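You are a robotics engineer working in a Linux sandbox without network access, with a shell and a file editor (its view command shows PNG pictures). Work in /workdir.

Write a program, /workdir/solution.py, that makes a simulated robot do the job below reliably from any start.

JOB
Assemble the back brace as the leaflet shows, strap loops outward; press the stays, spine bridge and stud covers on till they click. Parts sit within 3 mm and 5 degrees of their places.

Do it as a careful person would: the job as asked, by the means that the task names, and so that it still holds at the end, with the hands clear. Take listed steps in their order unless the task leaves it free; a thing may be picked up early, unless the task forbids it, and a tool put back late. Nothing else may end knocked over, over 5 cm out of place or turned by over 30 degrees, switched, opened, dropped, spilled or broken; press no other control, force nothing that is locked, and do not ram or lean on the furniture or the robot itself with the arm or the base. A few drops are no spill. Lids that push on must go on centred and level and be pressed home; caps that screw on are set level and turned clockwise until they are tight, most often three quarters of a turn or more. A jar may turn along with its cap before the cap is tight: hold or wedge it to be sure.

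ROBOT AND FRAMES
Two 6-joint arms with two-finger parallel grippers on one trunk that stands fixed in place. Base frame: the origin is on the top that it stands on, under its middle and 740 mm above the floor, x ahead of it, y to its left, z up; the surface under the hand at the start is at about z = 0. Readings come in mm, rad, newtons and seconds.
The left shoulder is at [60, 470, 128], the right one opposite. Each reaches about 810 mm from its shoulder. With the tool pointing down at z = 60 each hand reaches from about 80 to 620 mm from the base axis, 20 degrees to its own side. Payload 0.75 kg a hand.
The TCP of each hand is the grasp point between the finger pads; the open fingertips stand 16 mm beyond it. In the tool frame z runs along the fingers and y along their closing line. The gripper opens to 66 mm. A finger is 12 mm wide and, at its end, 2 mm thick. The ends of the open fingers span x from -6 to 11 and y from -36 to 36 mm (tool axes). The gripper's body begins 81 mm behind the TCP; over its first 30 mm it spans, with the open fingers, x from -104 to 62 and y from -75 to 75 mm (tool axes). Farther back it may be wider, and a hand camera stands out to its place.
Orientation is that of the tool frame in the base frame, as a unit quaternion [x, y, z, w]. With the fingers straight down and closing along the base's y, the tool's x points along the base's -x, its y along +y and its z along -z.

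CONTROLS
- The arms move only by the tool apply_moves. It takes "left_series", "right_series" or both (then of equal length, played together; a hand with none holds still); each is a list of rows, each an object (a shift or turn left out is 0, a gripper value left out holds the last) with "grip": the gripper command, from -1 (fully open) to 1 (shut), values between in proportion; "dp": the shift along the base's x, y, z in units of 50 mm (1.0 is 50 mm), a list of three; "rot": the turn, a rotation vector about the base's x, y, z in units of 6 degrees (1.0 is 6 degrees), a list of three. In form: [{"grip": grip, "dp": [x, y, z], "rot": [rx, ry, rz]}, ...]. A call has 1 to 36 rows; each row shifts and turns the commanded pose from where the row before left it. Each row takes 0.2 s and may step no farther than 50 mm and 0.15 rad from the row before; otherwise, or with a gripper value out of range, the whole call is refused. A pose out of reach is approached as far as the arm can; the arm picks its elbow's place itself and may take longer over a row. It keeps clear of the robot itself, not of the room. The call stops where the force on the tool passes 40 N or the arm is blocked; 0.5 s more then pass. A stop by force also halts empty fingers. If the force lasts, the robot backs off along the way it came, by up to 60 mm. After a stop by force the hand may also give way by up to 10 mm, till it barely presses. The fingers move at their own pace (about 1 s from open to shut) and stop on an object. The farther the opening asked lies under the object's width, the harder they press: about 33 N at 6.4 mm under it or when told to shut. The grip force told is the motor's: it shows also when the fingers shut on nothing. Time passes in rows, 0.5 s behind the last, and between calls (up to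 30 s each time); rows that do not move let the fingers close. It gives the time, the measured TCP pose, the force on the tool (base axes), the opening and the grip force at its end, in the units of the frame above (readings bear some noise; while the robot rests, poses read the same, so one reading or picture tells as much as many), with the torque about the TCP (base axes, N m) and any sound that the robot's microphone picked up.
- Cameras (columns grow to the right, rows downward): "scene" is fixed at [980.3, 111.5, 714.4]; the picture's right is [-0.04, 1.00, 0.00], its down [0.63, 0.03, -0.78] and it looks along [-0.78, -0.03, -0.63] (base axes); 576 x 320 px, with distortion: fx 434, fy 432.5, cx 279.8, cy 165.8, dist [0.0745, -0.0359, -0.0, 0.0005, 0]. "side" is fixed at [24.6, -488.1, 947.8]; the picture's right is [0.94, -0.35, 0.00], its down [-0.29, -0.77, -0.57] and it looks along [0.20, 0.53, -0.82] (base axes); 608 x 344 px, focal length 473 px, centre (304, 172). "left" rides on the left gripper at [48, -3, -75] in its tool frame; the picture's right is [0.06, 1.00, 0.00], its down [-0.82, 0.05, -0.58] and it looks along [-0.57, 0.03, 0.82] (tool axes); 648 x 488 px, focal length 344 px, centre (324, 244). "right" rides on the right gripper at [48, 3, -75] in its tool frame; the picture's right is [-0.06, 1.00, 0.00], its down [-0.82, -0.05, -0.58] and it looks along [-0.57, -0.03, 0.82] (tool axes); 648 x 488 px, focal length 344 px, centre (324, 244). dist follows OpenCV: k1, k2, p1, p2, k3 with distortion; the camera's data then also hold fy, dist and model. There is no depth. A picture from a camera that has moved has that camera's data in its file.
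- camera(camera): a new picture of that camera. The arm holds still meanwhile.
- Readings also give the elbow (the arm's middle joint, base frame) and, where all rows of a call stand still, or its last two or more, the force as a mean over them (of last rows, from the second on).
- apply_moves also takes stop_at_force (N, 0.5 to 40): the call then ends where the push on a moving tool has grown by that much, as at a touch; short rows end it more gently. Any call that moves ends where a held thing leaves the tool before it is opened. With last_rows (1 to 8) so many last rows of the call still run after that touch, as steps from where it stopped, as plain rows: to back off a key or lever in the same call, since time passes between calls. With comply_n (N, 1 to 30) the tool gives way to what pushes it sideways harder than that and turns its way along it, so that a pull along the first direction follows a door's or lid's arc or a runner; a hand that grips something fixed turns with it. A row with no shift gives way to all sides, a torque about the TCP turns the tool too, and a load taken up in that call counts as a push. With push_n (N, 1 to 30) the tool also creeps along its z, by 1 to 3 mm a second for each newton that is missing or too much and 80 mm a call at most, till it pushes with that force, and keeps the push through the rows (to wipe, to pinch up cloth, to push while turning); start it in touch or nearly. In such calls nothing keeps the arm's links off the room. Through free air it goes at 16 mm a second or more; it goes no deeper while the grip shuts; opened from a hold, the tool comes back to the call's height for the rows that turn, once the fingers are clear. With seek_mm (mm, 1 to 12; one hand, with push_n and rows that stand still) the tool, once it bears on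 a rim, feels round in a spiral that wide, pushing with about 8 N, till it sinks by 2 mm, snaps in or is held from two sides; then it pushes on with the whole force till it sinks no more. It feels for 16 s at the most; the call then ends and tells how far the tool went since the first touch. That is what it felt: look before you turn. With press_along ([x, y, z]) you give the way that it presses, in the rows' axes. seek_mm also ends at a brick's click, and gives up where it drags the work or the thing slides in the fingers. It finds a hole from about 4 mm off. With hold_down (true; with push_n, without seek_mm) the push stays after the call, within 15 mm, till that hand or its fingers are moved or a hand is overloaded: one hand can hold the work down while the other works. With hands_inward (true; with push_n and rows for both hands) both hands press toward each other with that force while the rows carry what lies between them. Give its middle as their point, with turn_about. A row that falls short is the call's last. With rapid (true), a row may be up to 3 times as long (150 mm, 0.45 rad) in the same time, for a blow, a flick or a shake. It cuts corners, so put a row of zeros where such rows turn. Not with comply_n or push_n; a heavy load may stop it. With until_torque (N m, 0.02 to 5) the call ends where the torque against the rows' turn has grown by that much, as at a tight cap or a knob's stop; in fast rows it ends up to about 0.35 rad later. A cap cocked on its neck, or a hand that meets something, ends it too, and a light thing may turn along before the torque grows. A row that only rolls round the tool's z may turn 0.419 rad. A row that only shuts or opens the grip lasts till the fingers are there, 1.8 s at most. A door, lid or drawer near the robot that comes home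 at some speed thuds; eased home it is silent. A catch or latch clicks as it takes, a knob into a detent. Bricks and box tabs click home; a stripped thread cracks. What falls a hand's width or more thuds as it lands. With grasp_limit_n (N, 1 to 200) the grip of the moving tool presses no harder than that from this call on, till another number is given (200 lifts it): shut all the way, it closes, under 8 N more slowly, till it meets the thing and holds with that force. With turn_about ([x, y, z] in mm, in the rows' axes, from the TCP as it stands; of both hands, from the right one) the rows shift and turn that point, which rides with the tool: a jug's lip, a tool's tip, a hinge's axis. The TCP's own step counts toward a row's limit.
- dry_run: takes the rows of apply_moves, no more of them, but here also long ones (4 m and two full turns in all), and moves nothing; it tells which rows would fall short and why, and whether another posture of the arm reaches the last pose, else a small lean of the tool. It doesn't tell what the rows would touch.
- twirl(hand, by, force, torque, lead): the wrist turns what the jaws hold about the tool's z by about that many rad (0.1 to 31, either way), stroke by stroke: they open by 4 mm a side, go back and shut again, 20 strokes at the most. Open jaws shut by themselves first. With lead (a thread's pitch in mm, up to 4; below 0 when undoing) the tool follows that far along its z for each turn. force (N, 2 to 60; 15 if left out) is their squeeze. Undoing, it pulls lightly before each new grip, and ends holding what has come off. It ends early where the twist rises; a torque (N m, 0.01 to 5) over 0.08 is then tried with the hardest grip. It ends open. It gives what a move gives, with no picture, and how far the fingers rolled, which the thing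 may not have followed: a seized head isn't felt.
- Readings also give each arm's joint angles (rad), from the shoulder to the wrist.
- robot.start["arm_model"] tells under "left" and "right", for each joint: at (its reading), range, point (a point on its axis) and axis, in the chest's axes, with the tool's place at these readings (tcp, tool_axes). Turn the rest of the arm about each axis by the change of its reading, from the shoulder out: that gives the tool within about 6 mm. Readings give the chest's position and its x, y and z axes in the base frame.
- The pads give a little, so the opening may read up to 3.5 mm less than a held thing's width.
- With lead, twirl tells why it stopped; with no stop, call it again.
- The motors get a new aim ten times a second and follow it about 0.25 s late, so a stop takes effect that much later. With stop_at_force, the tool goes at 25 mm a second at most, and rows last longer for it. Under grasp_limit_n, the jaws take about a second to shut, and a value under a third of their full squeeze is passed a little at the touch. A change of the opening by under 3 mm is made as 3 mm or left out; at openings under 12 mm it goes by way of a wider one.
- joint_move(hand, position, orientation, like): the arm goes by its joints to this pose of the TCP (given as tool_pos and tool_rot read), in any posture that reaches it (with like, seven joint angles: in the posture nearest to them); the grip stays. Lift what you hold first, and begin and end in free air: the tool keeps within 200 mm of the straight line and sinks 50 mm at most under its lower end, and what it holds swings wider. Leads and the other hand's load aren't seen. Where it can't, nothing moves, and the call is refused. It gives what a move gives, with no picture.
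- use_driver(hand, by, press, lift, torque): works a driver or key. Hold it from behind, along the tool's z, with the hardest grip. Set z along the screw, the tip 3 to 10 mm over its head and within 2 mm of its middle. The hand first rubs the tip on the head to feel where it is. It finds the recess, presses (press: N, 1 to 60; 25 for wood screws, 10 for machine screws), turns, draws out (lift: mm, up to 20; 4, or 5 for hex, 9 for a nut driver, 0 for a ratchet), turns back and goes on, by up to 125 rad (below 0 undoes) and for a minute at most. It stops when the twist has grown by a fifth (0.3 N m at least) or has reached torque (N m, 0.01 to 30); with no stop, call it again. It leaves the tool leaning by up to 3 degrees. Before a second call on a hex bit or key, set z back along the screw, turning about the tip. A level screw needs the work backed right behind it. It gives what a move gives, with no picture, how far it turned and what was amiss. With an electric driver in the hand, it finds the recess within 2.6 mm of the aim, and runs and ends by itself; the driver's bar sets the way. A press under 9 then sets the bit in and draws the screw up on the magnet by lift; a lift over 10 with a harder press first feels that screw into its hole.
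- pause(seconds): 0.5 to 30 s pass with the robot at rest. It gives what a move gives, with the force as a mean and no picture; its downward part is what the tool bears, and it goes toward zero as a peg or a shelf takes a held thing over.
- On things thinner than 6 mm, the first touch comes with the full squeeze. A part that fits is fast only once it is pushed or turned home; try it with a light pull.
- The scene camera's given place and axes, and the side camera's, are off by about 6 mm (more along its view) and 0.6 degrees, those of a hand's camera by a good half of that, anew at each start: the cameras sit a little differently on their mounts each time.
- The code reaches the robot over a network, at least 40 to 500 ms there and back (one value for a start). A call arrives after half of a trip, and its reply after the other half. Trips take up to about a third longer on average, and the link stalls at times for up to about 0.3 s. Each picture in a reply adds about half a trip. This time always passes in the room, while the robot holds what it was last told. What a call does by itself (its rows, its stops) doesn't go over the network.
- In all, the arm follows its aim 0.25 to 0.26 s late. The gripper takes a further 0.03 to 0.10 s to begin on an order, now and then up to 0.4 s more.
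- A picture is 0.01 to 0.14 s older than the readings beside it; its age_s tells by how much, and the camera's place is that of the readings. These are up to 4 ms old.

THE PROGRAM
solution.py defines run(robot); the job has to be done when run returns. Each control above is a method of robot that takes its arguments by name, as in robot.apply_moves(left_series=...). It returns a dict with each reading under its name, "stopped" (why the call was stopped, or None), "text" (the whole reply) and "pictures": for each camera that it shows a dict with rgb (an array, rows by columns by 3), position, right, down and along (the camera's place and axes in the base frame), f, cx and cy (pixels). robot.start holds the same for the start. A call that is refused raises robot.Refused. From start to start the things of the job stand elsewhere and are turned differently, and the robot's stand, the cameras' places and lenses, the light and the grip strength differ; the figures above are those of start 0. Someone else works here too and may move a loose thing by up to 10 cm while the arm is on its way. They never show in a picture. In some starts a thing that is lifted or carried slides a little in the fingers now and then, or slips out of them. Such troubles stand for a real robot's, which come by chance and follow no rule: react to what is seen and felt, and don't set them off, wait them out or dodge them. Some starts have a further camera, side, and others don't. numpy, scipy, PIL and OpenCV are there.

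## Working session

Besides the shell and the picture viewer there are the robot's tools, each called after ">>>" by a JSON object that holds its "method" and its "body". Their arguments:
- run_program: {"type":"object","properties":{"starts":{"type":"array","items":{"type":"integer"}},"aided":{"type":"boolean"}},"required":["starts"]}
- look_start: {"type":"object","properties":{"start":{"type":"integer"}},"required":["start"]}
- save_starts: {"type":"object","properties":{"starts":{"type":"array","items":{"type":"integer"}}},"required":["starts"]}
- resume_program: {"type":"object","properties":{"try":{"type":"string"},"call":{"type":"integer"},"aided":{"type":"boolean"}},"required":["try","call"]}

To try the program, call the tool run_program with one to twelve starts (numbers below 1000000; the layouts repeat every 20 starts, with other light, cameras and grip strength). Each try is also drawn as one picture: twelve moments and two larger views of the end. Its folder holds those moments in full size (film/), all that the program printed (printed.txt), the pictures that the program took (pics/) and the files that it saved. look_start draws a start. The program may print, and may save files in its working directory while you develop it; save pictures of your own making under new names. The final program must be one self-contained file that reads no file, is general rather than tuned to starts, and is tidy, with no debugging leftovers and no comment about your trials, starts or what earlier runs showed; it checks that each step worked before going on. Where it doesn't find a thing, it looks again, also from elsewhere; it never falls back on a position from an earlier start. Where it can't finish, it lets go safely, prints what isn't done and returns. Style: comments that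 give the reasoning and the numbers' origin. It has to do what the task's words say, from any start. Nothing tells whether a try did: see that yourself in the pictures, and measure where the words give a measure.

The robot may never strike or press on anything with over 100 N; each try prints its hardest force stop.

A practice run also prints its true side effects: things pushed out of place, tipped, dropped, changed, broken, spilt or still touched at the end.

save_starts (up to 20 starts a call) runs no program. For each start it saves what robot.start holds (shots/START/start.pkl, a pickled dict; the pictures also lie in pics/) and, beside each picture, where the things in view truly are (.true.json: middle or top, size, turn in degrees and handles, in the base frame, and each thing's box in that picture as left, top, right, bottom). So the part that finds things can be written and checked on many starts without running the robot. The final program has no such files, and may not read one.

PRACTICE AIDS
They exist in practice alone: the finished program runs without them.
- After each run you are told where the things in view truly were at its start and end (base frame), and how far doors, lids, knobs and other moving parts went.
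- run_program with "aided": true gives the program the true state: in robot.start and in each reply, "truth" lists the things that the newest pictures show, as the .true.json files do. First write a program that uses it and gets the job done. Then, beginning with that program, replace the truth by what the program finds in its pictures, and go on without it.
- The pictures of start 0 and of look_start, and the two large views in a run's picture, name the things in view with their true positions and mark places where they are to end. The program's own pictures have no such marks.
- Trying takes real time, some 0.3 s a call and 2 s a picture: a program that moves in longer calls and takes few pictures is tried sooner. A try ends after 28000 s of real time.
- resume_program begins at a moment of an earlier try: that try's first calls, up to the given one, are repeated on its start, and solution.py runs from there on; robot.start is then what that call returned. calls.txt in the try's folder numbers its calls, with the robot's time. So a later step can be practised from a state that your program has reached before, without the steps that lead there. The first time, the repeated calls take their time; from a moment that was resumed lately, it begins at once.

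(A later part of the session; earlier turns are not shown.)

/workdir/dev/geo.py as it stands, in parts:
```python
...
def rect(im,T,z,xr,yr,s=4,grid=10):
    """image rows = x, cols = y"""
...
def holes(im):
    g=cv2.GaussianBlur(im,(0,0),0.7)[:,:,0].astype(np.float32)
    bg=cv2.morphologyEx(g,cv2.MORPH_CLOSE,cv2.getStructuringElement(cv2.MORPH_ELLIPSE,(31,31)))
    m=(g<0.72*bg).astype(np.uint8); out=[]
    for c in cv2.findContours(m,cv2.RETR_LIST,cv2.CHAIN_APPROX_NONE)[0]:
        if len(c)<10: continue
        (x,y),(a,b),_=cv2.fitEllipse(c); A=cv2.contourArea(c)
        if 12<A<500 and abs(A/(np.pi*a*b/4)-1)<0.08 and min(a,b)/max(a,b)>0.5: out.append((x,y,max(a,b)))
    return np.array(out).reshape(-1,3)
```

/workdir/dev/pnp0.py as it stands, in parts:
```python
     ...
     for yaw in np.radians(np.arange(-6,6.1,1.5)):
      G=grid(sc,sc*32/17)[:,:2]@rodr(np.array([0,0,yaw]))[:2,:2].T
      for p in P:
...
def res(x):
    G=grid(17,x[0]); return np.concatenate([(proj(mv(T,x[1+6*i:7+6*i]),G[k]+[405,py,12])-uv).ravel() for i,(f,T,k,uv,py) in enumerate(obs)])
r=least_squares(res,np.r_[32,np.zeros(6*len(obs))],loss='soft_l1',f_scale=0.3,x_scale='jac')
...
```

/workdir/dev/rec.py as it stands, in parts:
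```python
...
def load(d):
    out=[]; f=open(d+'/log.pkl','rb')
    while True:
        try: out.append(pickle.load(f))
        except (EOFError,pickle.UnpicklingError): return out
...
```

```bash
cd /workdir; sed -i 's|if 12<A<500 and abs|if 12<A<500 and a*b>0 and abs|' dev/geo.py; python3 dev/pnp0.py
```

```text
34.009853836275376 0.1354480500637753 0.06932049538448837
tart0/pics/005_left.png 14 [23.47 -3.21 13.01] [-1.92  3.86  2.98]
tart0/pics/007_left.png 13 [23.23 -3.18 13.18] [-1.88  3.82  2.95]
tart0/pics/009_left.png 10 [23.23 -3.39 12.75] [-1.93  3.76  3.01]
tart0/pics/020_left.png 14 [25.38 -2.16 15.28] [-2.32  3.78  1.97]
tart0/pics/027_left.png 9 [26.63  0.88  9.51] [-2.58  3.34  3.42]
tart0/pics/039_left.png 13 [26.63  0.2   9.63] [-2.54  3.4   2.79]
tart0/pics/044_left.png 13 [24.59  2.04  5.77] [-2.24  3.3   3.43]
tart0/pics/046_left.png 12 [27.89  1.61  5.85] [-2.31  3.33  2.55]
tart0/pics/049_left.png 10 [30.08  3.21  6.3 ] [-2.73  3.13  2.49]
tart0/pics/053_left.png 11 [27.3   5.17  1.95] [-2.15  3.03  3.69]
tart0/pics/055_left.png 11 [28.2   5.61  4.06] [-2.89  3.53  2.95]
tart0/pics/058_left.png 12 [26.4   0.21  7.66] [-2.24  3.41  2.79]
tart0/pics/061_left.png 11 [29.25  0.17 11.87] [-2.76  3.68  2.85]
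tart0/pics/073_left.png 14 [20.98 -3.95 14.02] [-1.59  3.95  2.75]
tart0/pics/075_left.png 12 [20.1  -5.23 10.9 ] [-1.39  3.76  3.31]
tart6/pics/000_right.png 13 [ 19.48 -22.25  15.66] [0.75 0.18 3.7 ]
tart6/pics/005_right.png 12 [ 14.33 -13.5   10.58] [0.57 0.23 3.57]
tart6/pics/007_right.png 11 [ 14.73 -13.35  10.64] [0.53 0.28 3.61]
tart6/pics/019_right.png 13 [ 17.13 -11.91  13.62] [-0.17  0.32  3.67]
tart6/pics/037_right.png 14 [ 26.87 -19.48   8.63] [ 0.93 -1.32  3.22]
tart6/pics/042_right.png 13 [ 25.31 -20.04   7.16] [ 1.08 -0.36  3.53]
tart6/pics/044_right.png 10 [ 30.87 -15.13   9.04] [ 1.35 -0.22  3.59]
tart6/pics/046_right.png 11 [ 32.23 -11.22   9.15] [1.58 0.24 3.49]
tart6/pics/051_right.png 12 [ 27.96 -12.07   8.15] [0.86 0.29 3.55]
tart6/pics/053_right.png 12 [ 28.13 -13.05  10.86] [1.29 0.25 3.61]
tart6/pics/056_right.png 14 [ 26.99 -18.32   8.78] [ 1.12 -0.28  3.65]
tart6/pics/058_right.png 12 [ 19.07 -16.96   9.17] [ 0.96 -0.08  3.57]
tart6/pics/070_right.png 11 [ 12.57 -13.47  12.36] [0.75 0.43 3.76]
```

```bash
cd /workdir; sed -i 's|G=grid(17,x\[0\])|G=grid(16,x[0])|; s|sc\*32/17|sc*2|' dev/pnp0.py; python3 dev/pnp0.py; cat > /tmp/q.py <<'E'
import sys,pickle; sys.path.insert(0,'dev')
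from geo import *
C=pickle.load(open('/tmp/pnp0.pkl','rb'))
f='runs/004_start0/pics/073_left.png'; a=rect(cv2.imread(f),C[f],12,(-200,125),(-130,130),4)
f='runs/004_start0/pics/005_left.png'; b=rect(cv2.imread(f),C[f],12,(-200,125),(-130,130),4)
cv2.imwrite('/tmp/a.png',np.hstack([a,b]))
E
python3 /tmp/q.py
```

```text
32.02453077734495 0.1211256943327912 0.07021638013438292
tart0/pics/005_left.png 14 [31.28 -4.23  2.34] [-1.92  3.89  2.98]
tart0/pics/007_left.png 13 [31.02 -4.17  2.57] [-1.88  3.85  2.95]
tart0/pics/009_left.png 10 [31.05 -4.35  2.18] [-1.93  3.8   3.01]
tart0/pics/020_left.png 14 [30.95 -2.    1.06] [-2.32  3.83  1.97]
tart0/pics/039_left.png 14 [26.45 -7.35 -0.78] [-2.55  3.39  2.78]
tart0/pics/046_left.png 12 [24.67 -3.95 -4.34] [-2.35  3.31  2.56]
tart0/pics/049_left.png 10 [24.63 -0.47 -3.97] [-2.75  3.11  2.49]
tart0/pics/053_left.png 11 [25.42  1.35 -6.5 ] [-2.19  3.04  3.69]
tart0/pics/055_left.png 12 [25.17  2.11 -7.66] [-2.74  3.25  2.96]
tart0/pics/058_left.png 13 [26.37 -5.85 -2.5 ] [-2.29  3.4   2.8 ]
tart0/pics/061_left.png 11 [31.84 -3.11  1.51] [-2.8   3.7   2.84]
tart0/pics/073_left.png 12 [31.13 -3.71  2.32] [-1.6   4.01  2.74]
tart6/pics/000_right.png 13 [ 23.25 -13.13  -1.71] [0.79 0.19 3.7 ]
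tart6/pics/005_right.png 12 [ 22.67 -11.52  -0.03] [0.58 0.26 3.57]
tart6/pics/007_right.png 11 [ 23.04 -11.39   0.06] [0.54 0.31 3.61]
tart6/pics/019_right.png 14 [ 22.85 -11.49  -0.74] [-0.17  0.28  3.7 ]
tart6/pics/037_right.png 14 [ 26.89 -10.87  -1.72] [ 0.95 -1.32  3.22]
tart6/pics/042_right.png 13 [ 26.47 -10.81  -1.36] [ 1.1  -0.36  3.54]
tart6/pics/044_right.png 10 [27.5  -8.78 -1.48] [ 1.38 -0.25  3.58]
tart6/pics/046_right.png 11 [26.66 -7.16 -1.29] [1.6  0.21 3.48]
tart6/pics/051_right.png 12 [25.93 -7.99 -0.83] [0.89 0.28 3.55]
tart6/pics/053_right.png 12 [ 26.17 -10.03  -1.65] [1.35 0.25 3.61]
tart6/pics/056_right.png 14 [ 26.9  -11.18  -1.53] [ 1.15 -0.28  3.64]
tart6/pics/058_right.png 12 [ 22.18 -12.73  -1.13] [ 1.   -0.08  3.58]
tart6/pics/070_right.png 11 [ 23.16 -12.77   0.46] [0.75 0.46 3.76]
```

View /tmp/a.png

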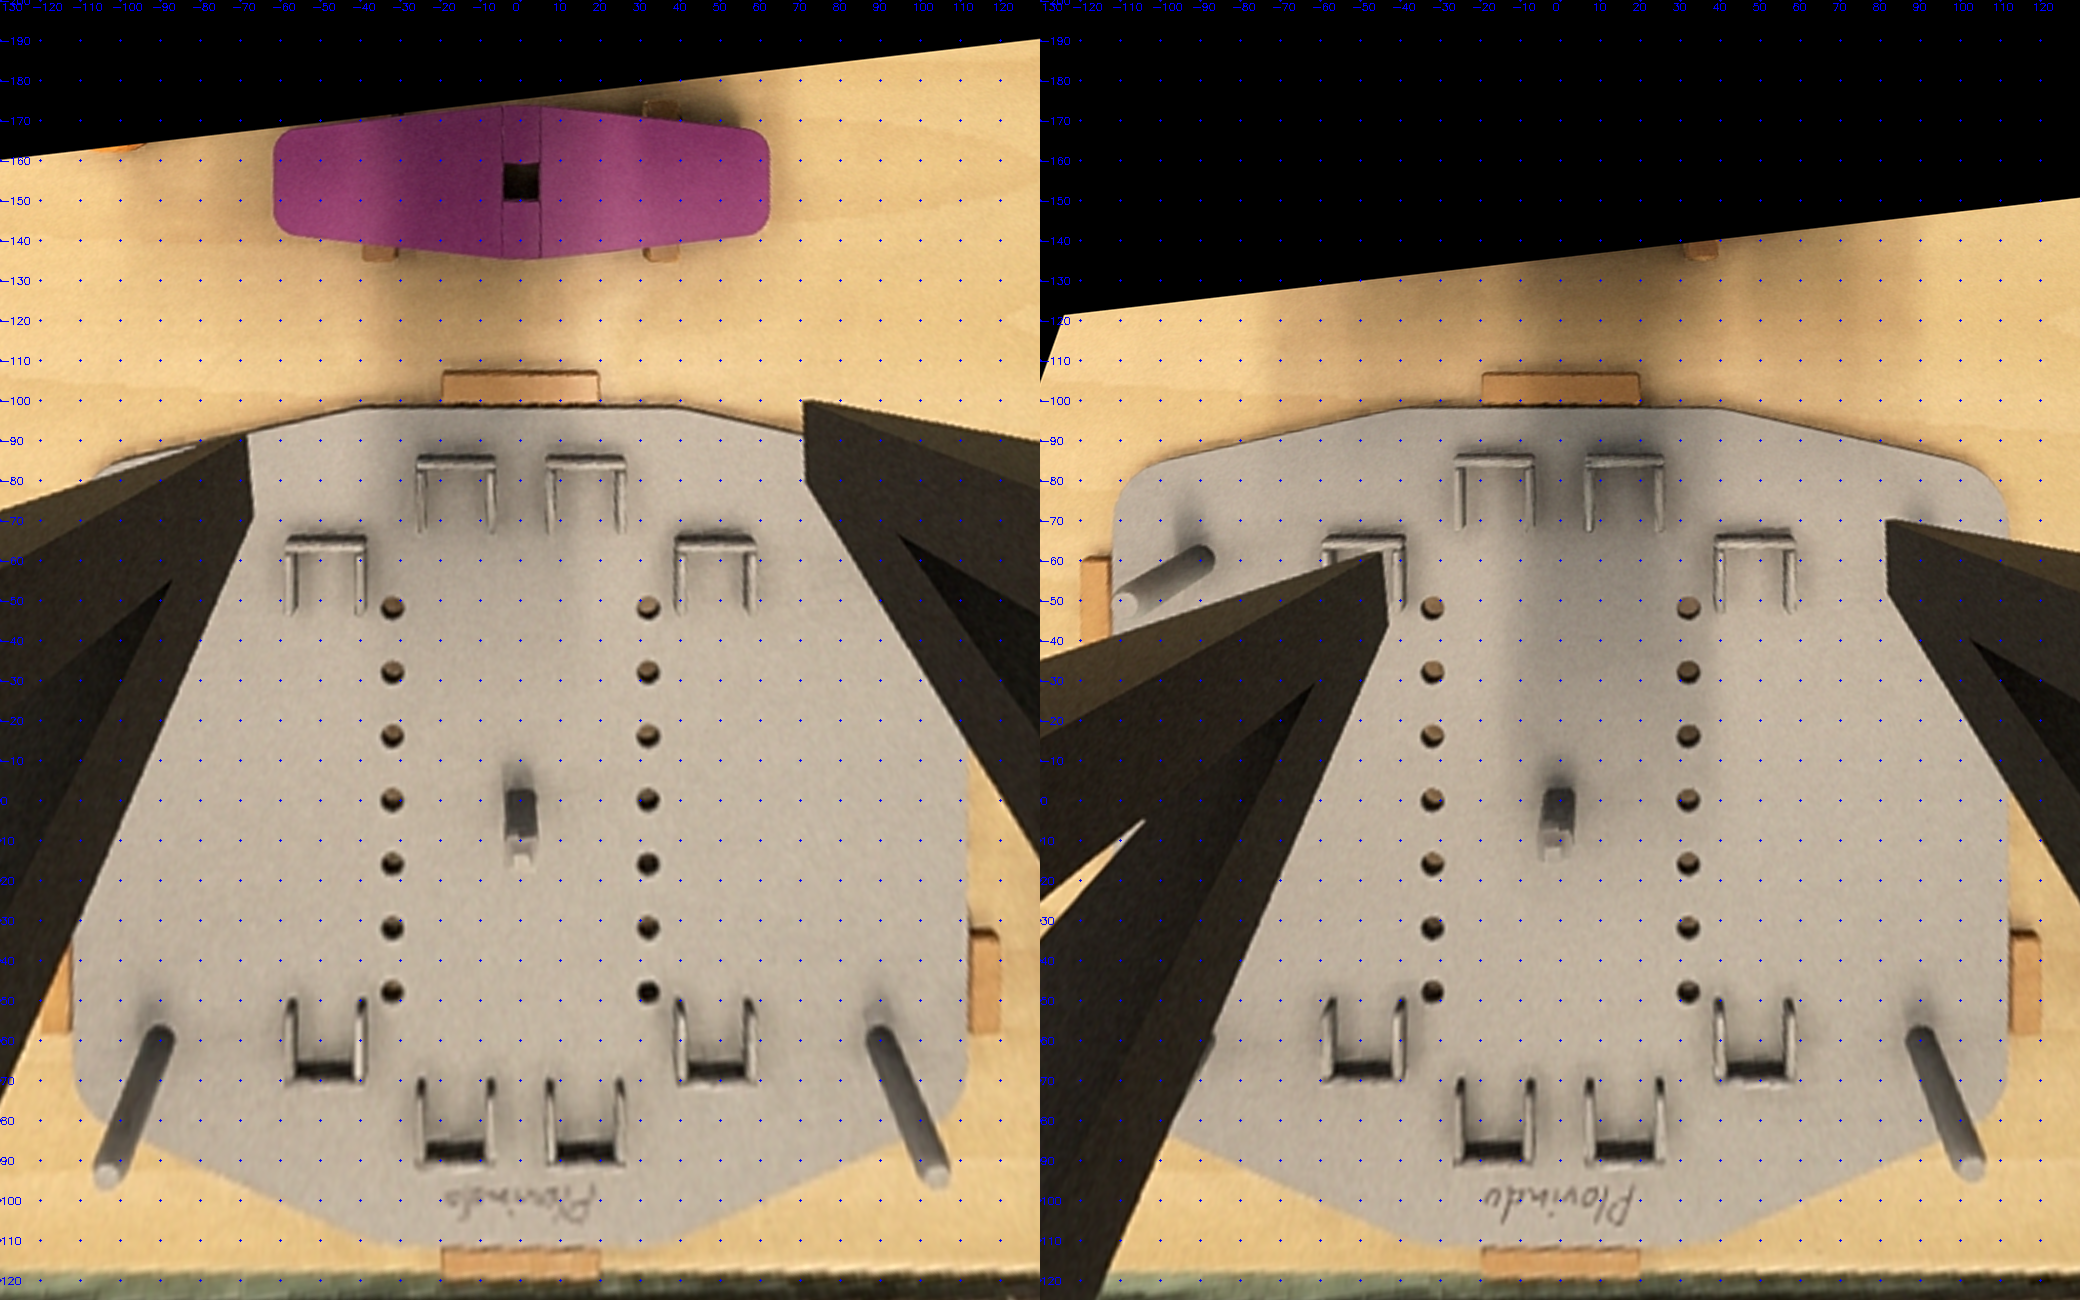

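```bash
cd /workdir; cat > crop.py <<'E'
import sys, cv2, numpy as np
# usage: crop.py out cols size  file:cx:cy:half[:r] ...   (each tile size x size*0.75)
out,cols,S=sys.argv[1],int(sys.argv[2]),int(sys.argv[3]); ims=[]
for a in sys.argv[4:]:
    f,cx,cy,h,*r=a.split(':'); cx,cy,h=float(cx),float(cy),float(h); im=cv2.imread(f); s=S/(2*h); H=int(S*.75)
    o=cv2.warpAffine(im,np.array([[s,0,S/2-cx*s],[0,s,H/2-cy*s]]),(S,H),flags=cv2.INTER_CUBIC)
    if r: o=o[::-1,::-1].copy()
    cv2.putText(o,f.split('/')[-1][:-4],(4,14),0,0.5,(0,255,255),1); ims.append(o)
while len(ims)%cols: ims.append(np.zeros_like(ims[0]))
cv2.imwrite(out,np.vstack([np.hstack(ims[r:r+cols]) for r in range(0,len(ims),cols)]))
E
P=runs/004_start0/pics; Q=runs/003_start0/pics; R=runs/004_start6/pics; python3 crop.py /tmp/a.png 3 640 $P/068_left.png:290:280:130:r $P/068_left.png:450:360:100:r $P/044_left.png:340:440:120:r $P/053_left.png:400:440:120:r $P/037_left.png:300:380:130:r $P/037_left.png:160:100:80:r $Q/020_left.png:340:220:60:r $Q/020_left.png:510:50:70:r $Q/029_left.png:310:150:100:r $Q/037_right.png:250:110:140:r $P/078_left.png:210:110:120:r $P/041_left.png:330:120:100:r
```

```text
(no output)
```

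View /tmp/a.png

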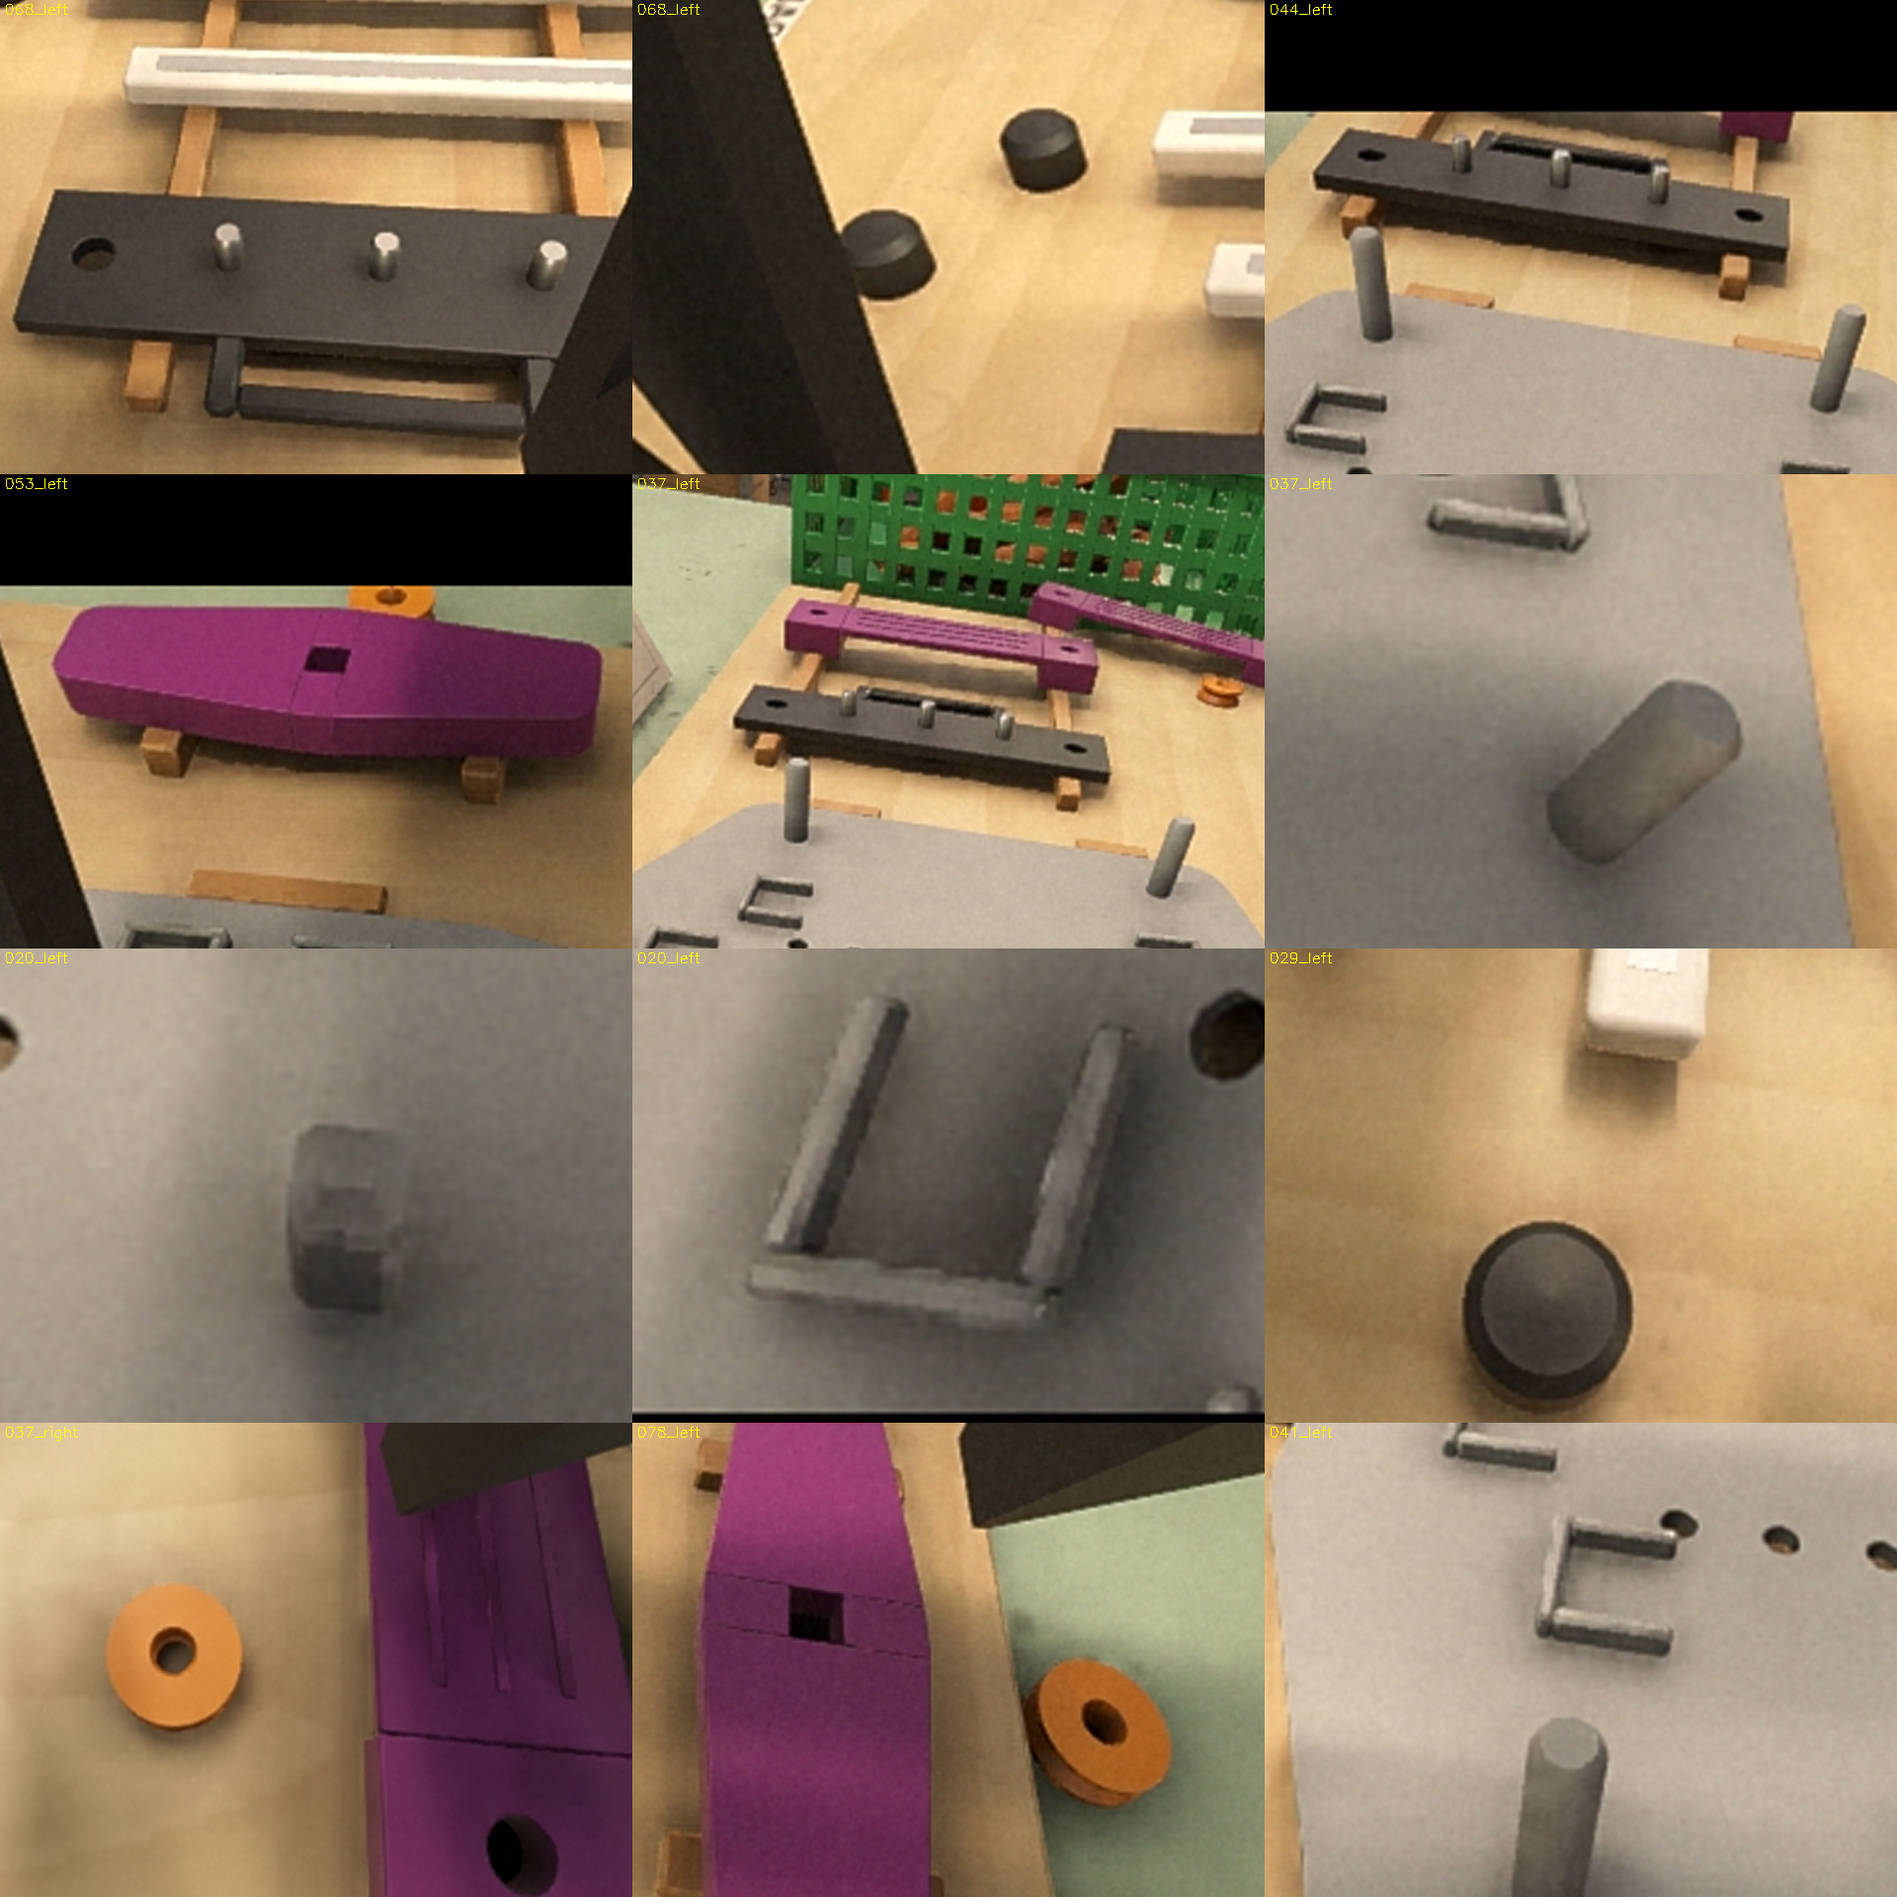

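```bash
cd /workdir; mkdir -p src; cat > src/a_math.py <<'E'
import cv2
import numpy as np
from scipy.spatial import ConvexHull
from scipy.spatial.transform import Rotation

# ----------------------------------------------------------------------------------------------
# Poses.  Lengths are in mm and angles in rad; a pose is a 4 x 4 matrix.
# ----------------------------------------------------------------------------------------------

X, Y, Z = np.eye(3)
DEG = np.pi / 180


def unit(v):
    v = np.asarray(v, float)
    return v / np.maximum(np.linalg.norm(v, axis=-1, keepdims=True), 1e-12)


def wrap(angle, period=2 * np.pi):
    return (angle + period / 2) % period - period / 2


def rot(vector):
    return cv2.Rodrigues(np.asarray(vector, float))[0]


def rotvec(matrix):
    return Rotation.from_matrix(matrix).as_rotvec()


def pose(position=(0, 0, 0), axes=None):
    T = np.eye(4)
    T[:3, 3] = position
    if axes is not None:
        T[:3, :3] = axes
    return T


def level(x, y, z, yaw=0.0):
    return pose((x, y, z), rot(Z * yaw))


def inv(T):
    return pose(-T[:3, :3].T @ T[:3, 3], T[:3, :3].T)


def apply(T, points):
    return np.asarray(points, float) @ T[:3, :3].T + T[:3, 3]


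def nudged(T, step):
    """T shifted by step[:3] and turned about its own origin by step[3:], in the outer axes."""
    return pose(T[:3, 3] + step[:3], rot(step[3:]) @ T[:3, :3])


def gap(T, start):
    """The step for which nudged(start, step) is T."""
    return np.r_[T[:3, 3] - start[:3, 3], rotvec(T[:3, :3] @ start[:3, :3].T)]


def raised(T, height):
    return pose(T[:3, 3] + Z * height, T[:3, :3])


def yaw_of(T):
    return np.arctan2(T[1, 0], T[0, 0])


def tilt_of(T):
    return np.arccos(np.clip(T[2, 2], -1, 1))


def spread(*sigmas):
    """Covariance of a step from three standard deviations in mm and three in degrees."""
    return np.diag((np.array(sigmas, float) * [1, 1, 1, DEG, DEG, DEG]) ** 2)

E
cat > src/b_shape.py <<'E'

# ----------------------------------------------------------------------------------------------
# Shapes: edges to match against pictures, and convex solids that hide what lies behind them.
# ----------------------------------------------------------------------------------------------

# An edge is sought where a mix of red, green and blue falls from its inside to its outside.
BRIGHT, DARK, PURPLE, ORANGE, WHITE, GREY = range(6)
MIXES = np.array([[0.33, 0.34, 0.33], [-0.33, -0.34, -0.33], [0.35, -1.0, 0.55],
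                  [1.0, -0.6, -0.5], [0.0, 0.2, 0.8], [-0.9, 0.0, 0.9]], np.float32)
EDGE_PITCH = 1.5  # mm between the points taken along an edge


def circle(radius, x=0.0, y=0.0, corners=24):
    angles = np.arange(corners) * 2 * np.pi / corners
    radius = radius / np.cos(np.pi / corners)  # puts the middles of the sides on the circle
    return np.c_[x + radius * np.cos(angles), y + radius * np.sin(angles)]


def rectangle(x0, x1, y0, y1):
    return np.array([[x0, y0], [x1, y0], [x1, y1], [x0, y1]], float)


def rounded(corners, radii, steps=4):
    """A convex outline with its corners rounded."""
    corners = np.asarray(corners, float)
    points = []
    for i, radius in enumerate(radii):
        a, b = unit(corners[i - 1] - corners[i]), unit(corners[(i + 1) % len(radii)] - corners[i])
        if not radius:
            points.append(corners[i])
            continue
        centre = corners[i] + unit(a + b) * radius / np.sin(np.arccos(a @ b) / 2)
        first = np.arctan2(a[0], -a[1])
        for angle in first + np.linspace(0, np.pi - np.arccos(a @ b), steps + 1):
            points.append(centre + radius * np.array([np.cos(angle), np.sin(angle)]))
    return np.array(points)


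class Shape:
    """Outlines run anticlockwise seen from above; z = 0 is the underside."""

    def __init__(self):
        self.rows = []
        self.solids = []
        self.corners = []

    def edge(self, a, b, face, other, outward, mix, crease=-1):
        """An edge between two faces.  It shows as part of the contour where just one of them faces
        the camera, and where both do only if a mix for such a crease is given."""
        count = max(1, int(np.linalg.norm(b - a) / EDGE_PITCH + 0.37))
        share = (np.arange(count) + 0.5)[:, None] / count
        rest = np.r_[unit(b - a), face, other, outward, mix, crease]
        self.rows.append(np.c_[a + share * (b - a), np.tile(rest, (count, 1))])

    def solid(self, points):
        planes = ConvexHull(points).equations
        self.solids.append(planes[np.unique(planes.round(3), axis=0, return_index=True)[1]])
        self.corners.append(np.asarray(points, float))

    def loft(self, rings, mix, crease=-1, hides=True, upright=True):
        """A solid through rings of (height, outline), from the bottom up."""
        rings = [np.c_[outline, np.full(len(outline), z)] for z, outline in rings]
        if hides:
            self.solid(np.vstack(rings))
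        if mix is None:
            return
        count = len(rings[0])
        along = np.roll(rings[0], -1, 0) - rings[0]
        outward = unit(np.cross(along, Z))
        sides = [unit(np.cross(along, high - low)) for low, high in zip(rings, rings[1:])]
        faces = [np.tile(-Z, (count, 1))] + sides + [np.tile(Z, (count, 1))]
        for k, ring in enumerate(rings):
            for i in range(count):
                self.edge(ring[i], ring[(i + 1) % count], faces[k + 1][i], faces[k][i], outward[i],
                          mix, crease if k == len(sides) else -1)
                if upright and k < len(sides):
                    self.edge(ring[i], rings[k + 1][i], sides[k][i - 1], sides[k][i],
                              unit(outward[i - 1] + outward[i]), mix)

    def prism(self, outline, low, high, mix, **options):
        self.loft([(low, outline), (high, outline)], mix, **options)

    def rim(self, outline, z, mix, hole=False):
        """The border of an upper face, or of a hole in one."""
        ring = np.c_[outline, np.full(len(outline), z)]
        for a, b in zip(ring, np.roll(ring, -1, 0)):
            outward = unit(np.cross(b - a, Z)) * (-1 if hole else 1)
            self.edge(a, b, Z, outward, outward, mix, mix)

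    def finish(self):
        """Drops the edges along which one solid merely joins another."""
        rows = np.vstack(self.rows)
        keep = np.ones(len(rows), bool)
        for planes in self.solids:
            here = (rows[:, :3] @ planes[:, :3].T + planes[:, 3]).max(1)
            beyond = ((rows[:, :3] + 0.3 * rows[:, 12:15]) @ planes[:, :3].T + planes[:, 3]).max(1)
            on_side = (np.abs(rows[:, :3] @ planes[:, :3].T + planes[:, 3])
                       + 9 * (np.abs(planes[:, 2]) > 0.9)).min(1) < 0.05
            keep &= ~((beyond < 0.01) & (on_side | (here < -0.05)))
        rows = rows[keep]
        self.point, self.along, self.face, self.other, self.outward = np.split(rows[:, :15], 5, 1)
        self.mix, self.crease = rows[:, 15:].astype(int).T
        return self

E
cat > src/d_view.py <<'E'

# ----------------------------------------------------------------------------------------------
# Pictures: projecting shapes, and fitting their poses to the edges that are seen.
# ----------------------------------------------------------------------------------------------

class View:
    """A picture of a hand camera with the camera's pose."""

    def __init__(self, picture, camera):
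        self.rgb = picture["rgb"]
        self.smooth = cv2.GaussianBlur(self.rgb.astype(np.float32), (0, 0), 0.7)
        self.size = np.array(self.rgb.shape[1::-1])
        self.f = picture["f"]
        self.centre = np.array([picture["cx"], picture["cy"]]) - 0.5  # pixel centres are whole numbers
        self.camera = camera
        self.free = np.ones(self.rgb.shape[:2], bool)  # where the hand itself hides nothing

    def project(self, points, camera=None):
        local = apply(inv(self.camera if camera is None else camera), points)
        return local[..., :2] / np.maximum(local[..., 2:], 1.0) * self.f + self.centre

    def rays(self, pixels):
        flat = (np.asarray(pixels, float) - self.centre) / self.f
        return np.concatenate([flat, np.ones_like(flat[..., :1])], -1) @ self.camera[:3, :3].T

    def on_plane(self, pixels, z):
        rays = self.rays(pixels)
        return self.camera[:3, 3] + rays * (z - self.camera[2, 3]) / np.minimum(rays[..., 2:], -1e-3)

    def shows(self, pixels, margin=3):
        inside = ((pixels > margin) & (pixels < self.size - 1 - margin)).all(-1)
        at = np.clip(np.rint(pixels), 0, self.size - 1).astype(int)
        return inside & self.free[at[..., 1], at[..., 0]]

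    def colours(self, pixels):
        pixels = np.asarray(pixels, np.float32)
        flat = pixels.reshape(-1, pixels.shape[-2], 2)
        values = cv2.remap(self.smooth, flat, None, cv2.INTER_LINEAR, borderMode=cv2.BORDER_REPLICATE)
        return values.reshape(pixels.shape[:-1] + (3,))


def hidden(points, eye, shape, T, margin=0.0):
    """Which points lie behind the shape at pose T, taken wider by the margin."""
    points, eye = apply(inv(T), points), apply(inv(T), eye)
    result = np.zeros(len(points), bool)
    for planes in shape.solids:
        offset = planes[:, 3] - margin * np.hypot(planes[:, 0], planes[:, 1])
        first = planes[:, :3] @ eye + offset
        rate = (points - eye) @ planes[:, :3].T
        with np.errstate(divide="ignore", invalid="ignore"):
            crossing = -first / rate
        enter = np.where(rate < 0, crossing, 0).max(1)
        leave = np.where(rate >= 0, crossing, 1).min(1)
        result |= enter < np.minimum(leave, 1)
    return result


class Edges:
    """The points on the edges of some bodies, (shape, pose) each, that a view should show."""

    def __init__(self, view, bodies, others=(), camera=None):
        camera = view.camera if camera is None else camera
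        eye = camera[:3, 3]
        columns = []
        for number, (shape, T) in enumerate(bodies):
            sight = unit(apply(inv(T), eye) - shape.point)
            face, other = (sight * shape.face).sum(1), (sight * shape.other).sum(1)
            # A crease counts only where the face below it is seen broadly enough to tell the two apart.
            crease = (face > 0) & (other > np.where(shape.crease == shape.mix, 0, 0.3)) & (shape.crease >= 0)
            index = np.flatnonzero(crease | (face * other < 0))
            point = apply(T, shape.point[index])
            keep = view.shows(view.project(point, camera)) & ((point - eye) @ camera[:3, 2] > 20)
            index, point = index[keep], point[keep]
            along, outward = shape.along[index] @ T[:3, :3].T, shape.outward[index] @ T[:3, :3].T
            probe = point + 0.4 * outward + 0.3 * T[:3, 2]
            keep = ~hidden(probe, eye, shape, T)
            for body in list(bodies[:number]) + list(bodies[number + 1:]) + list(others):
                if keep.any():
                    keep[keep] = ~hidden(probe[keep], eye, *body, margin=1.2)
            mix = np.where(crease[index], shape.crease[index], shape.mix[index])
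            columns.append(np.c_[point, along, outward, mix, np.full(len(mix), number), index][keep])
        rows = np.vstack(columns)
        pixel = view.project(rows[:, :3], camera)
        tangent = view.project(rows[:, :3] + 0.1 * rows[:, 3:6], camera) - pixel
        normal = unit(tangent[:, ::-1] * [1, -1])
        aside = view.project(rows[:, :3] + 0.1 * rows[:, 6:9], camera) - pixel
        normal *= np.sign((normal * aside).sum(1))[:, None]
        # Points that crowd into the same few pixels would only repeat one another.
        cells = np.c_[np.floor(pixel / 3), np.rint(normal * 1.2), rows[:, 9]]
        keep = np.sort(np.unique(cells, axis=0, return_index=True)[1])
        self.point, self.pixel, self.normal = rows[keep, :3], pixel[keep], normal[keep]
        self.mix, self.body, self.index = rows[keep, 9:].astype(int).T

    def __len__(self):
        return len(self.point)

    def search(self, view, reach):
        """How steeply each point's mix falls at each whole pixel within reach along its normal."""
        steps = np.arange(-reach - 1, reach + 2)
        line = self.pixel[:, None] + steps[:, None] * self.normal[:, None]
        tangent = (self.normal[:, ::-1] * [1, -1])[:, None]
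        colours = sum(view.colours(line + side * tangent) for side in (-1.0, 0.0, 1.0)) / 3
        values = (colours * MIXES[self.mix][:, None]).sum(-1)
        slope = (values[:, :-2] - values[:, 2:]) / 2
        self.steps = steps[1:-1]
        self.slope = np.where(view.shows(line[:, 1:-1], 0), slope, 0)
        # Peaks, placed between the pixels by a parabola.
        before, at, after = self.slope[:, :-2], self.slope[:, 1:-1], self.slope[:, 2:]
        peak = (at >= before) & (at > after) & (at > 1.5) & (before != 0) & (after != 0)
        self.peak_at = self.steps[1:-1] + 0.5 * (before - after) / np.minimum(before - 2 * at + after, -1e-6)
        self.peak_height = np.where(peak, at, 0)

    def match(self, shift, width):
        """The likeliest peak for each point if it is expected `shift` pixels out: miss and weight."""
        miss = self.peak_at - shift[:, None]
        score = self.peak_height ** 0.7 * np.exp(-0.5 * (miss / (1.5 * width + 0.5)) ** 2)
        rows, best = np.arange(len(self)), score.argmax(1)
        height = self.peak_height[rows, best]
        miss = np.where(height > 0, miss[rows, best], 99.0)
        return miss, height ** 2 / (height ** 2 + 25) / (1 + (miss / width) ** 2) ** 2

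    def rates(self, view, pivot, camera):
        """Pixels along the normals for each mm and rad of a step of the bodies about the pivot."""
        local = apply(inv(camera), self.point)
        depth = local[:, 2:]
        pull = np.c_[self.normal, -(self.normal * local[:, :2]).sum(1, keepdims=True) / depth] * view.f / depth
        pull = pull @ camera[:3, :3].T
        return np.c_[pull, np.cross(self.point - pivot, pull)]


class Fit:
    """The pose of a rigid group of bodies that suits both the views and what was known before.

    bodies are (shape, pose in the group); guess and covariance describe the group's pose."""

    NOISE = 0.7  # px; edges are found to 0.15 px, but neighbouring points share their errors

    def __init__(self, views, bodies, guess, covariance, others=()):
        self.pose, self.covariance = guess, covariance
        self.count, self.support, self.seen = 0, 0.0, 0
        self.prior = np.linalg.inv(covariance)
        step = np.zeros(6)
        for number, widths in enumerate(((4, 3, 2), (2, 1.3, 1), (1, 0.7, 0.6, 0.6))):
            placed = [(shape, self.pose @ T) for shape, T in bodies]
            sets = [(view, Edges(view, placed, others)) for view in views]
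            sets = [(view, edges) for view, edges in sets if len(edges)]
            if not sets:
                return
            rates = [edges.rates(view, self.pose[:3, 3], view.camera) for view, edges in sets]
            doubt = np.sqrt(np.max([((J @ covariance) * J).sum(1).mean() for J in rates]))
            for view, edges in sets:
                edges.search(view, int(np.clip(3.5 * doubt + 4, 6, 60)) if number == 0 else 6)
            here = gap(self.pose, guess)
            step = self.scan(sets, rates, covariance) if number == 0 and doubt > 1 else np.zeros(6)
            for width in widths:
                matches = [edges.match(J @ step, width * min(1, doubt / 2 + 0.5) if width > 1 else width)
                           for (_, edges), J in zip(sets, rates)]
                miss, weight = (np.concatenate(column) for column in zip(*matches))
                J = np.vstack(rates)
                scaled = J.T * weight / max(self.NOISE, width / 2) ** 2
                self.information = scaled @ J
                step = step + np.linalg.solve(self.information + self.prior, scaled @ miss - self.prior @ (here + step))
            self.pose = nudged(self.pose, step)
        self.covariance = np.linalg.inv(self.information + self.prior)
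        self.sets, self.miss, self.weight = sets, miss, weight
        self.count, self.seen = len(miss), int((np.abs(miss) < 1.2).sum())
        self.support = self.seen / self.count

    def scan(self, sets, rates, covariance):
        """Tries steps all over the range of doubt, so that the fit starts at the right edges."""
        J = np.vstack(rates)
        root = np.linalg.cholesky(covariance)
        _, gain, axes = np.linalg.svd(J @ root / np.sqrt(len(J)), full_matrices=False)
        basis = root @ axes.T  # one standard deviation each; they move the edges by `gain` pixels
        random = np.random.default_rng(0)
        best, radius = np.zeros((1, len(gain))), np.full(len(gain), 1.3)
        for blur in np.geomspace(max(1.2, gain[0] / 4), 1.2, 3):
            trials = np.repeat(best, 1500 // len(best), 0)
            trials = np.vstack([best, trials + random.normal(size=trials.shape) * radius])
            score = -0.004 * len(J) * (trials ** 2).sum(1)
            for (_, edges), rate in zip(sets, rates):
                near = np.exp(-0.5 * ((edges.steps[:, None, None] - edges.peak_at) / blur) ** 2)
                table = (near * edges.peak_height / (edges.peak_height + 8)).max(2)
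                at = np.rint(trials @ (rate @ basis).T).astype(int) - edges.steps[0]
                score += table[np.clip(at, 0, len(table) - 1), np.arange(len(edges))].sum(1)
            best = trials[np.argsort(-score)[:10]]
            radius = np.minimum(radius * 0.7, blur / np.maximum(gain, 1e-6))
        return basis @ best[0]

E
cat > dev/models.py <<'E'
from core import *
P0=dict(pz=3.,hole=2.5,px0=-98.,py0=40.,px1=-82.,py1=112.,px2=80.,px3=112.,py3=34.,pr=16.,pr0=30.,pr3=30.,sx=60.,sy=90.,sr=3.5,sh=25.,post=3.5,posth=14.,
  cl=73.,cw=18.,ct=4.,chx=60.,chr=4.3,pinx=30.,pinr=2.2,pinh=14.,lw=34.,ll=35.,lb=4.,lg=5.,
  vl=73.,vw=18.,vh=14.,vb=47.,vhr=4.3,vhx=60.,vrw=18.,vrh=14.,vrt=11.,
  bl=58.,bw=18.,be=11.5,bf=4.5,bh=10.,bs=4.3,br=6.,
  ur=10.,uh=8.,uhr=3.2,kr=9.,kh=9.,kt=7.2,kh2=11.3,
  sl=84.,ss=64.,sw=7.,st=8.,sb=0.9,stw=3.5,stl=6.)
def panel(p):
    s=Shape(); z=p['pz']
    half=[(p['px0'],-p['py0']),(p['px1'],-p['py1']),(p['px2'],-p['py1']),(p['px3'],-p['py3'])]
    rad=[p['pr0'],p['pr'],p['pr'],p['pr3']]
    s.prism(rounded(half+[(x,-y) for x,y in half[::-1]],rad+rad[::-1]),0,z,GREY,hides=False)
    for y in(-32,32):
        for i in range(-3,4): s.rim(circle(p['hole'],16*i,y,12),z,WHITE,hole=True)
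    for a in(-1,1):
        for b in(-1,1): s.prism(circle(p['sr'],a*p['sx'],b*p['sy'],16),z,z+p['sh'],DARK if p.get('studs') else None)
    s.prism(rectangle(-p['post'],p['post'],-p['post'],p['post']),z,z+p['posth'],DARK if p.get('studs') else None)
    return s.finish()
def carrier(p):
    s=Shape(); s.prism(rectangle(-p['cl'],p['cl'],-p['cw'],p['cw']),0,p['ct'],DARK)
    for a in(-1,1):
        s.rim(circle(p['chr'],a*p['chx'],0,16),p['ct'],DARK,hole=True)
        s.prism(rectangle(*sorted((a*p['ll'],a*(p['ll']-p['lg']))),p['cw'],p['lw']),0,p['ct'],DARK)
    s.prism(rectangle(-p['ll']+p['lg'],p['ll']-p['lg'],p['lw']-p['lb'],p['lw']),0,p['ct'],DARK)
    for a in(-1,0,1):
        s.prism(circle(2.5,a*p['pinx'],0,12),p['ct'],p['pinh']-.1,None); s.rim(circle(p['pinr'],a*p['pinx'],0,12),p['pinh'],BRIGHT)
    return s.finish()
def cover(p):
    s=Shape()
    for a in(-1,1):
        s.prism(rectangle(*sorted((a*p['vb'],a*p['vl'])),-p['vw'],p['vw']),0,p['vh'],PURPLE)
        s.rim(circle(p['vhr'],a*p['vhx'],0,16),p['vh'],BRIGHT,hole=True)
    s.prism(rectangle(-p['vb'],p['vb'],-p['vrw'],p['vrw']),p['vrt'],p['vrh'],PURPLE)
    return s.finish()
def bridge(p):
    s=Shape(); half=[(-p['bl'],-p['be']),(-p['bf'],-p['bw']),(p['bf'],-p['bw']),(p['bl'],-p['be'])]; rad=[p['br'],0,0,p['br']]
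    s.prism(rounded(half+[(x,-y) for x,y in half[::-1]],rad*2),0,p['bh'],PURPLE)
    s.rim(rectangle(-p['bs'],p['bs'],-p['bs'],p['bs']),p['bh'],BRIGHT,hole=True)
    return s.finish()
def pulley(p):
    s=Shape(); s.prism(circle(p['ur'],corners=32),0,p['uh'],ORANGE,crease=BRIGHT,upright=False); s.rim(circle(p['uhr'],corners=16),p['uh'],BRIGHT,hole=True); return s.finish()
def cap(p):
    s=Shape(); s.loft([(0,circle(p['kr'],corners=32)),(p['kh'],circle(p['kr'],corners=32)),(p['kh2'],circle(p['kt'],corners=32))],DARK,crease=BRIGHT); return s.finish()
def stay(p,l):
    s=Shape(); b=p['sb']; r=lambda i: rectangle(-l+i,l-i,-p['sw']+i,p['sw']-i)
    s.loft([(0,r(b)),(b,r(0)),(p['st']-b,r(0)),(p['st'],r(b))],WHITE); return s.finish()
BUILD=dict(panel=panel,carrier=carrier,cover=cover,bridge=bridge,pulley=pulley,cap=cap,long=lambda p:stay(p,p['sl']),short=lambda p:stay(p,p['ss']))
E
cat > dev/core.py <<'E'
import json
for _f in('a_math','b_shape','d_view'): exec(compile(open(f'/workdir/src/{_f}.py').read(),f'/workdir/src/{_f}.py','exec'))
def loadview(path):
    j=json.load(open(path[:-4]+'.json')); j['rgb']=cv2.imread(path)[:,:,::-1].copy()
    U,_,V=np.linalg.svd(np.array([j['right'],j['down'],j['along']]).T)
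    v=View(j,pose(j['position'],U@V)); v.path=path; return v
def draw(view,fits,s=2):
    im=cv2.resize(view.rgb[:,:,::-1],None,fx=s,fy=s,interpolation=cv2.INTER_CUBIC)
    im[~cv2.resize(view.free.astype(np.uint8),None,fx=s,fy=s,interpolation=cv2.INTER_NEAREST).astype(bool),0]+=40
    for f in fits:
        if not f.count: continue
        k=0
        for v,e in f.sets:
            if v is view:
                for p,m in zip(e.pixel,f.miss[k:k+len(e)]):
                    cv2.circle(im,tuple(int(round(a)) for a in((p+0.5)*s-0.5)*16),16,(0,255,0) if abs(m)<0.6 else (255,255,0) if abs(m)<1.2 else (0,0,255),-1,cv2.LINE_AA,4)
            k+=len(e)
    return im
E
cat > /tmp/q.py <<'E'
import sys,pickle; sys.path.insert(0,'dev')
from geo import *
C=pickle.load(open('/tmp/pnp0.pkl','rb'))
print(list(C))
f='runs/004_start0/pics/020_left.png'; a=rect(cv2.imread(f),C[f],21,(-90,90),(-230,-130),5);b=rect(cv2.imread(f),C[f],21,(-90,90),(130,230),5)
f='runs/004_start0/pics/073_left.png'; c=rect(cv2.imread(f),C[f],27,(-240,-60),(-75,75),5)
cv2.imwrite('/tmp/a.png',np.hstack([a,b,c]))
E
python3 /tmp/q.py
```

```text
['runs/004_start0/pics/005_left.png', 'runs/004_start0/pics/007_left.png', 'runs/004_start0/pics/009_left.png', 'runs/004_start0/pics/020_left.png', 'runs/004_start0/pics/039_left.png', 'runs/004_start0/pics/046_left.png', 'runs/004_start0/pics/049_left.png', 'runs/004_start0/pics/053_left.png', 'runs/004_start0/pics/055_left.png', 'runs/004_start0/pics/058_left.png', 'runs/004_start0/pics/061_left.png', 'runs/004_start0/pics/073_left.png', 'runs/004_start6/pics/000_right.png', 'runs/004_start6/pics/005_right.png', 'runs/004_start6/pics/007_right.png', 'runs/004_start6/pics/019_right.png', 'runs/004_start6/pics/037_right.png', 'runs/004_start6/pics/042_right.png', 'runs/004_start6/pics/044_right.png',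 'runs/004_start6/pics/046_right.png', 'runs/004_start6/pics/051_right.png', 'runs/004_start6/pics/053_right.png', 'runs/004_start6/pics/056_right.png', 'runs/004_start6/pics/058_right.png', 'runs/004_start6/pics/070_right.png']
```

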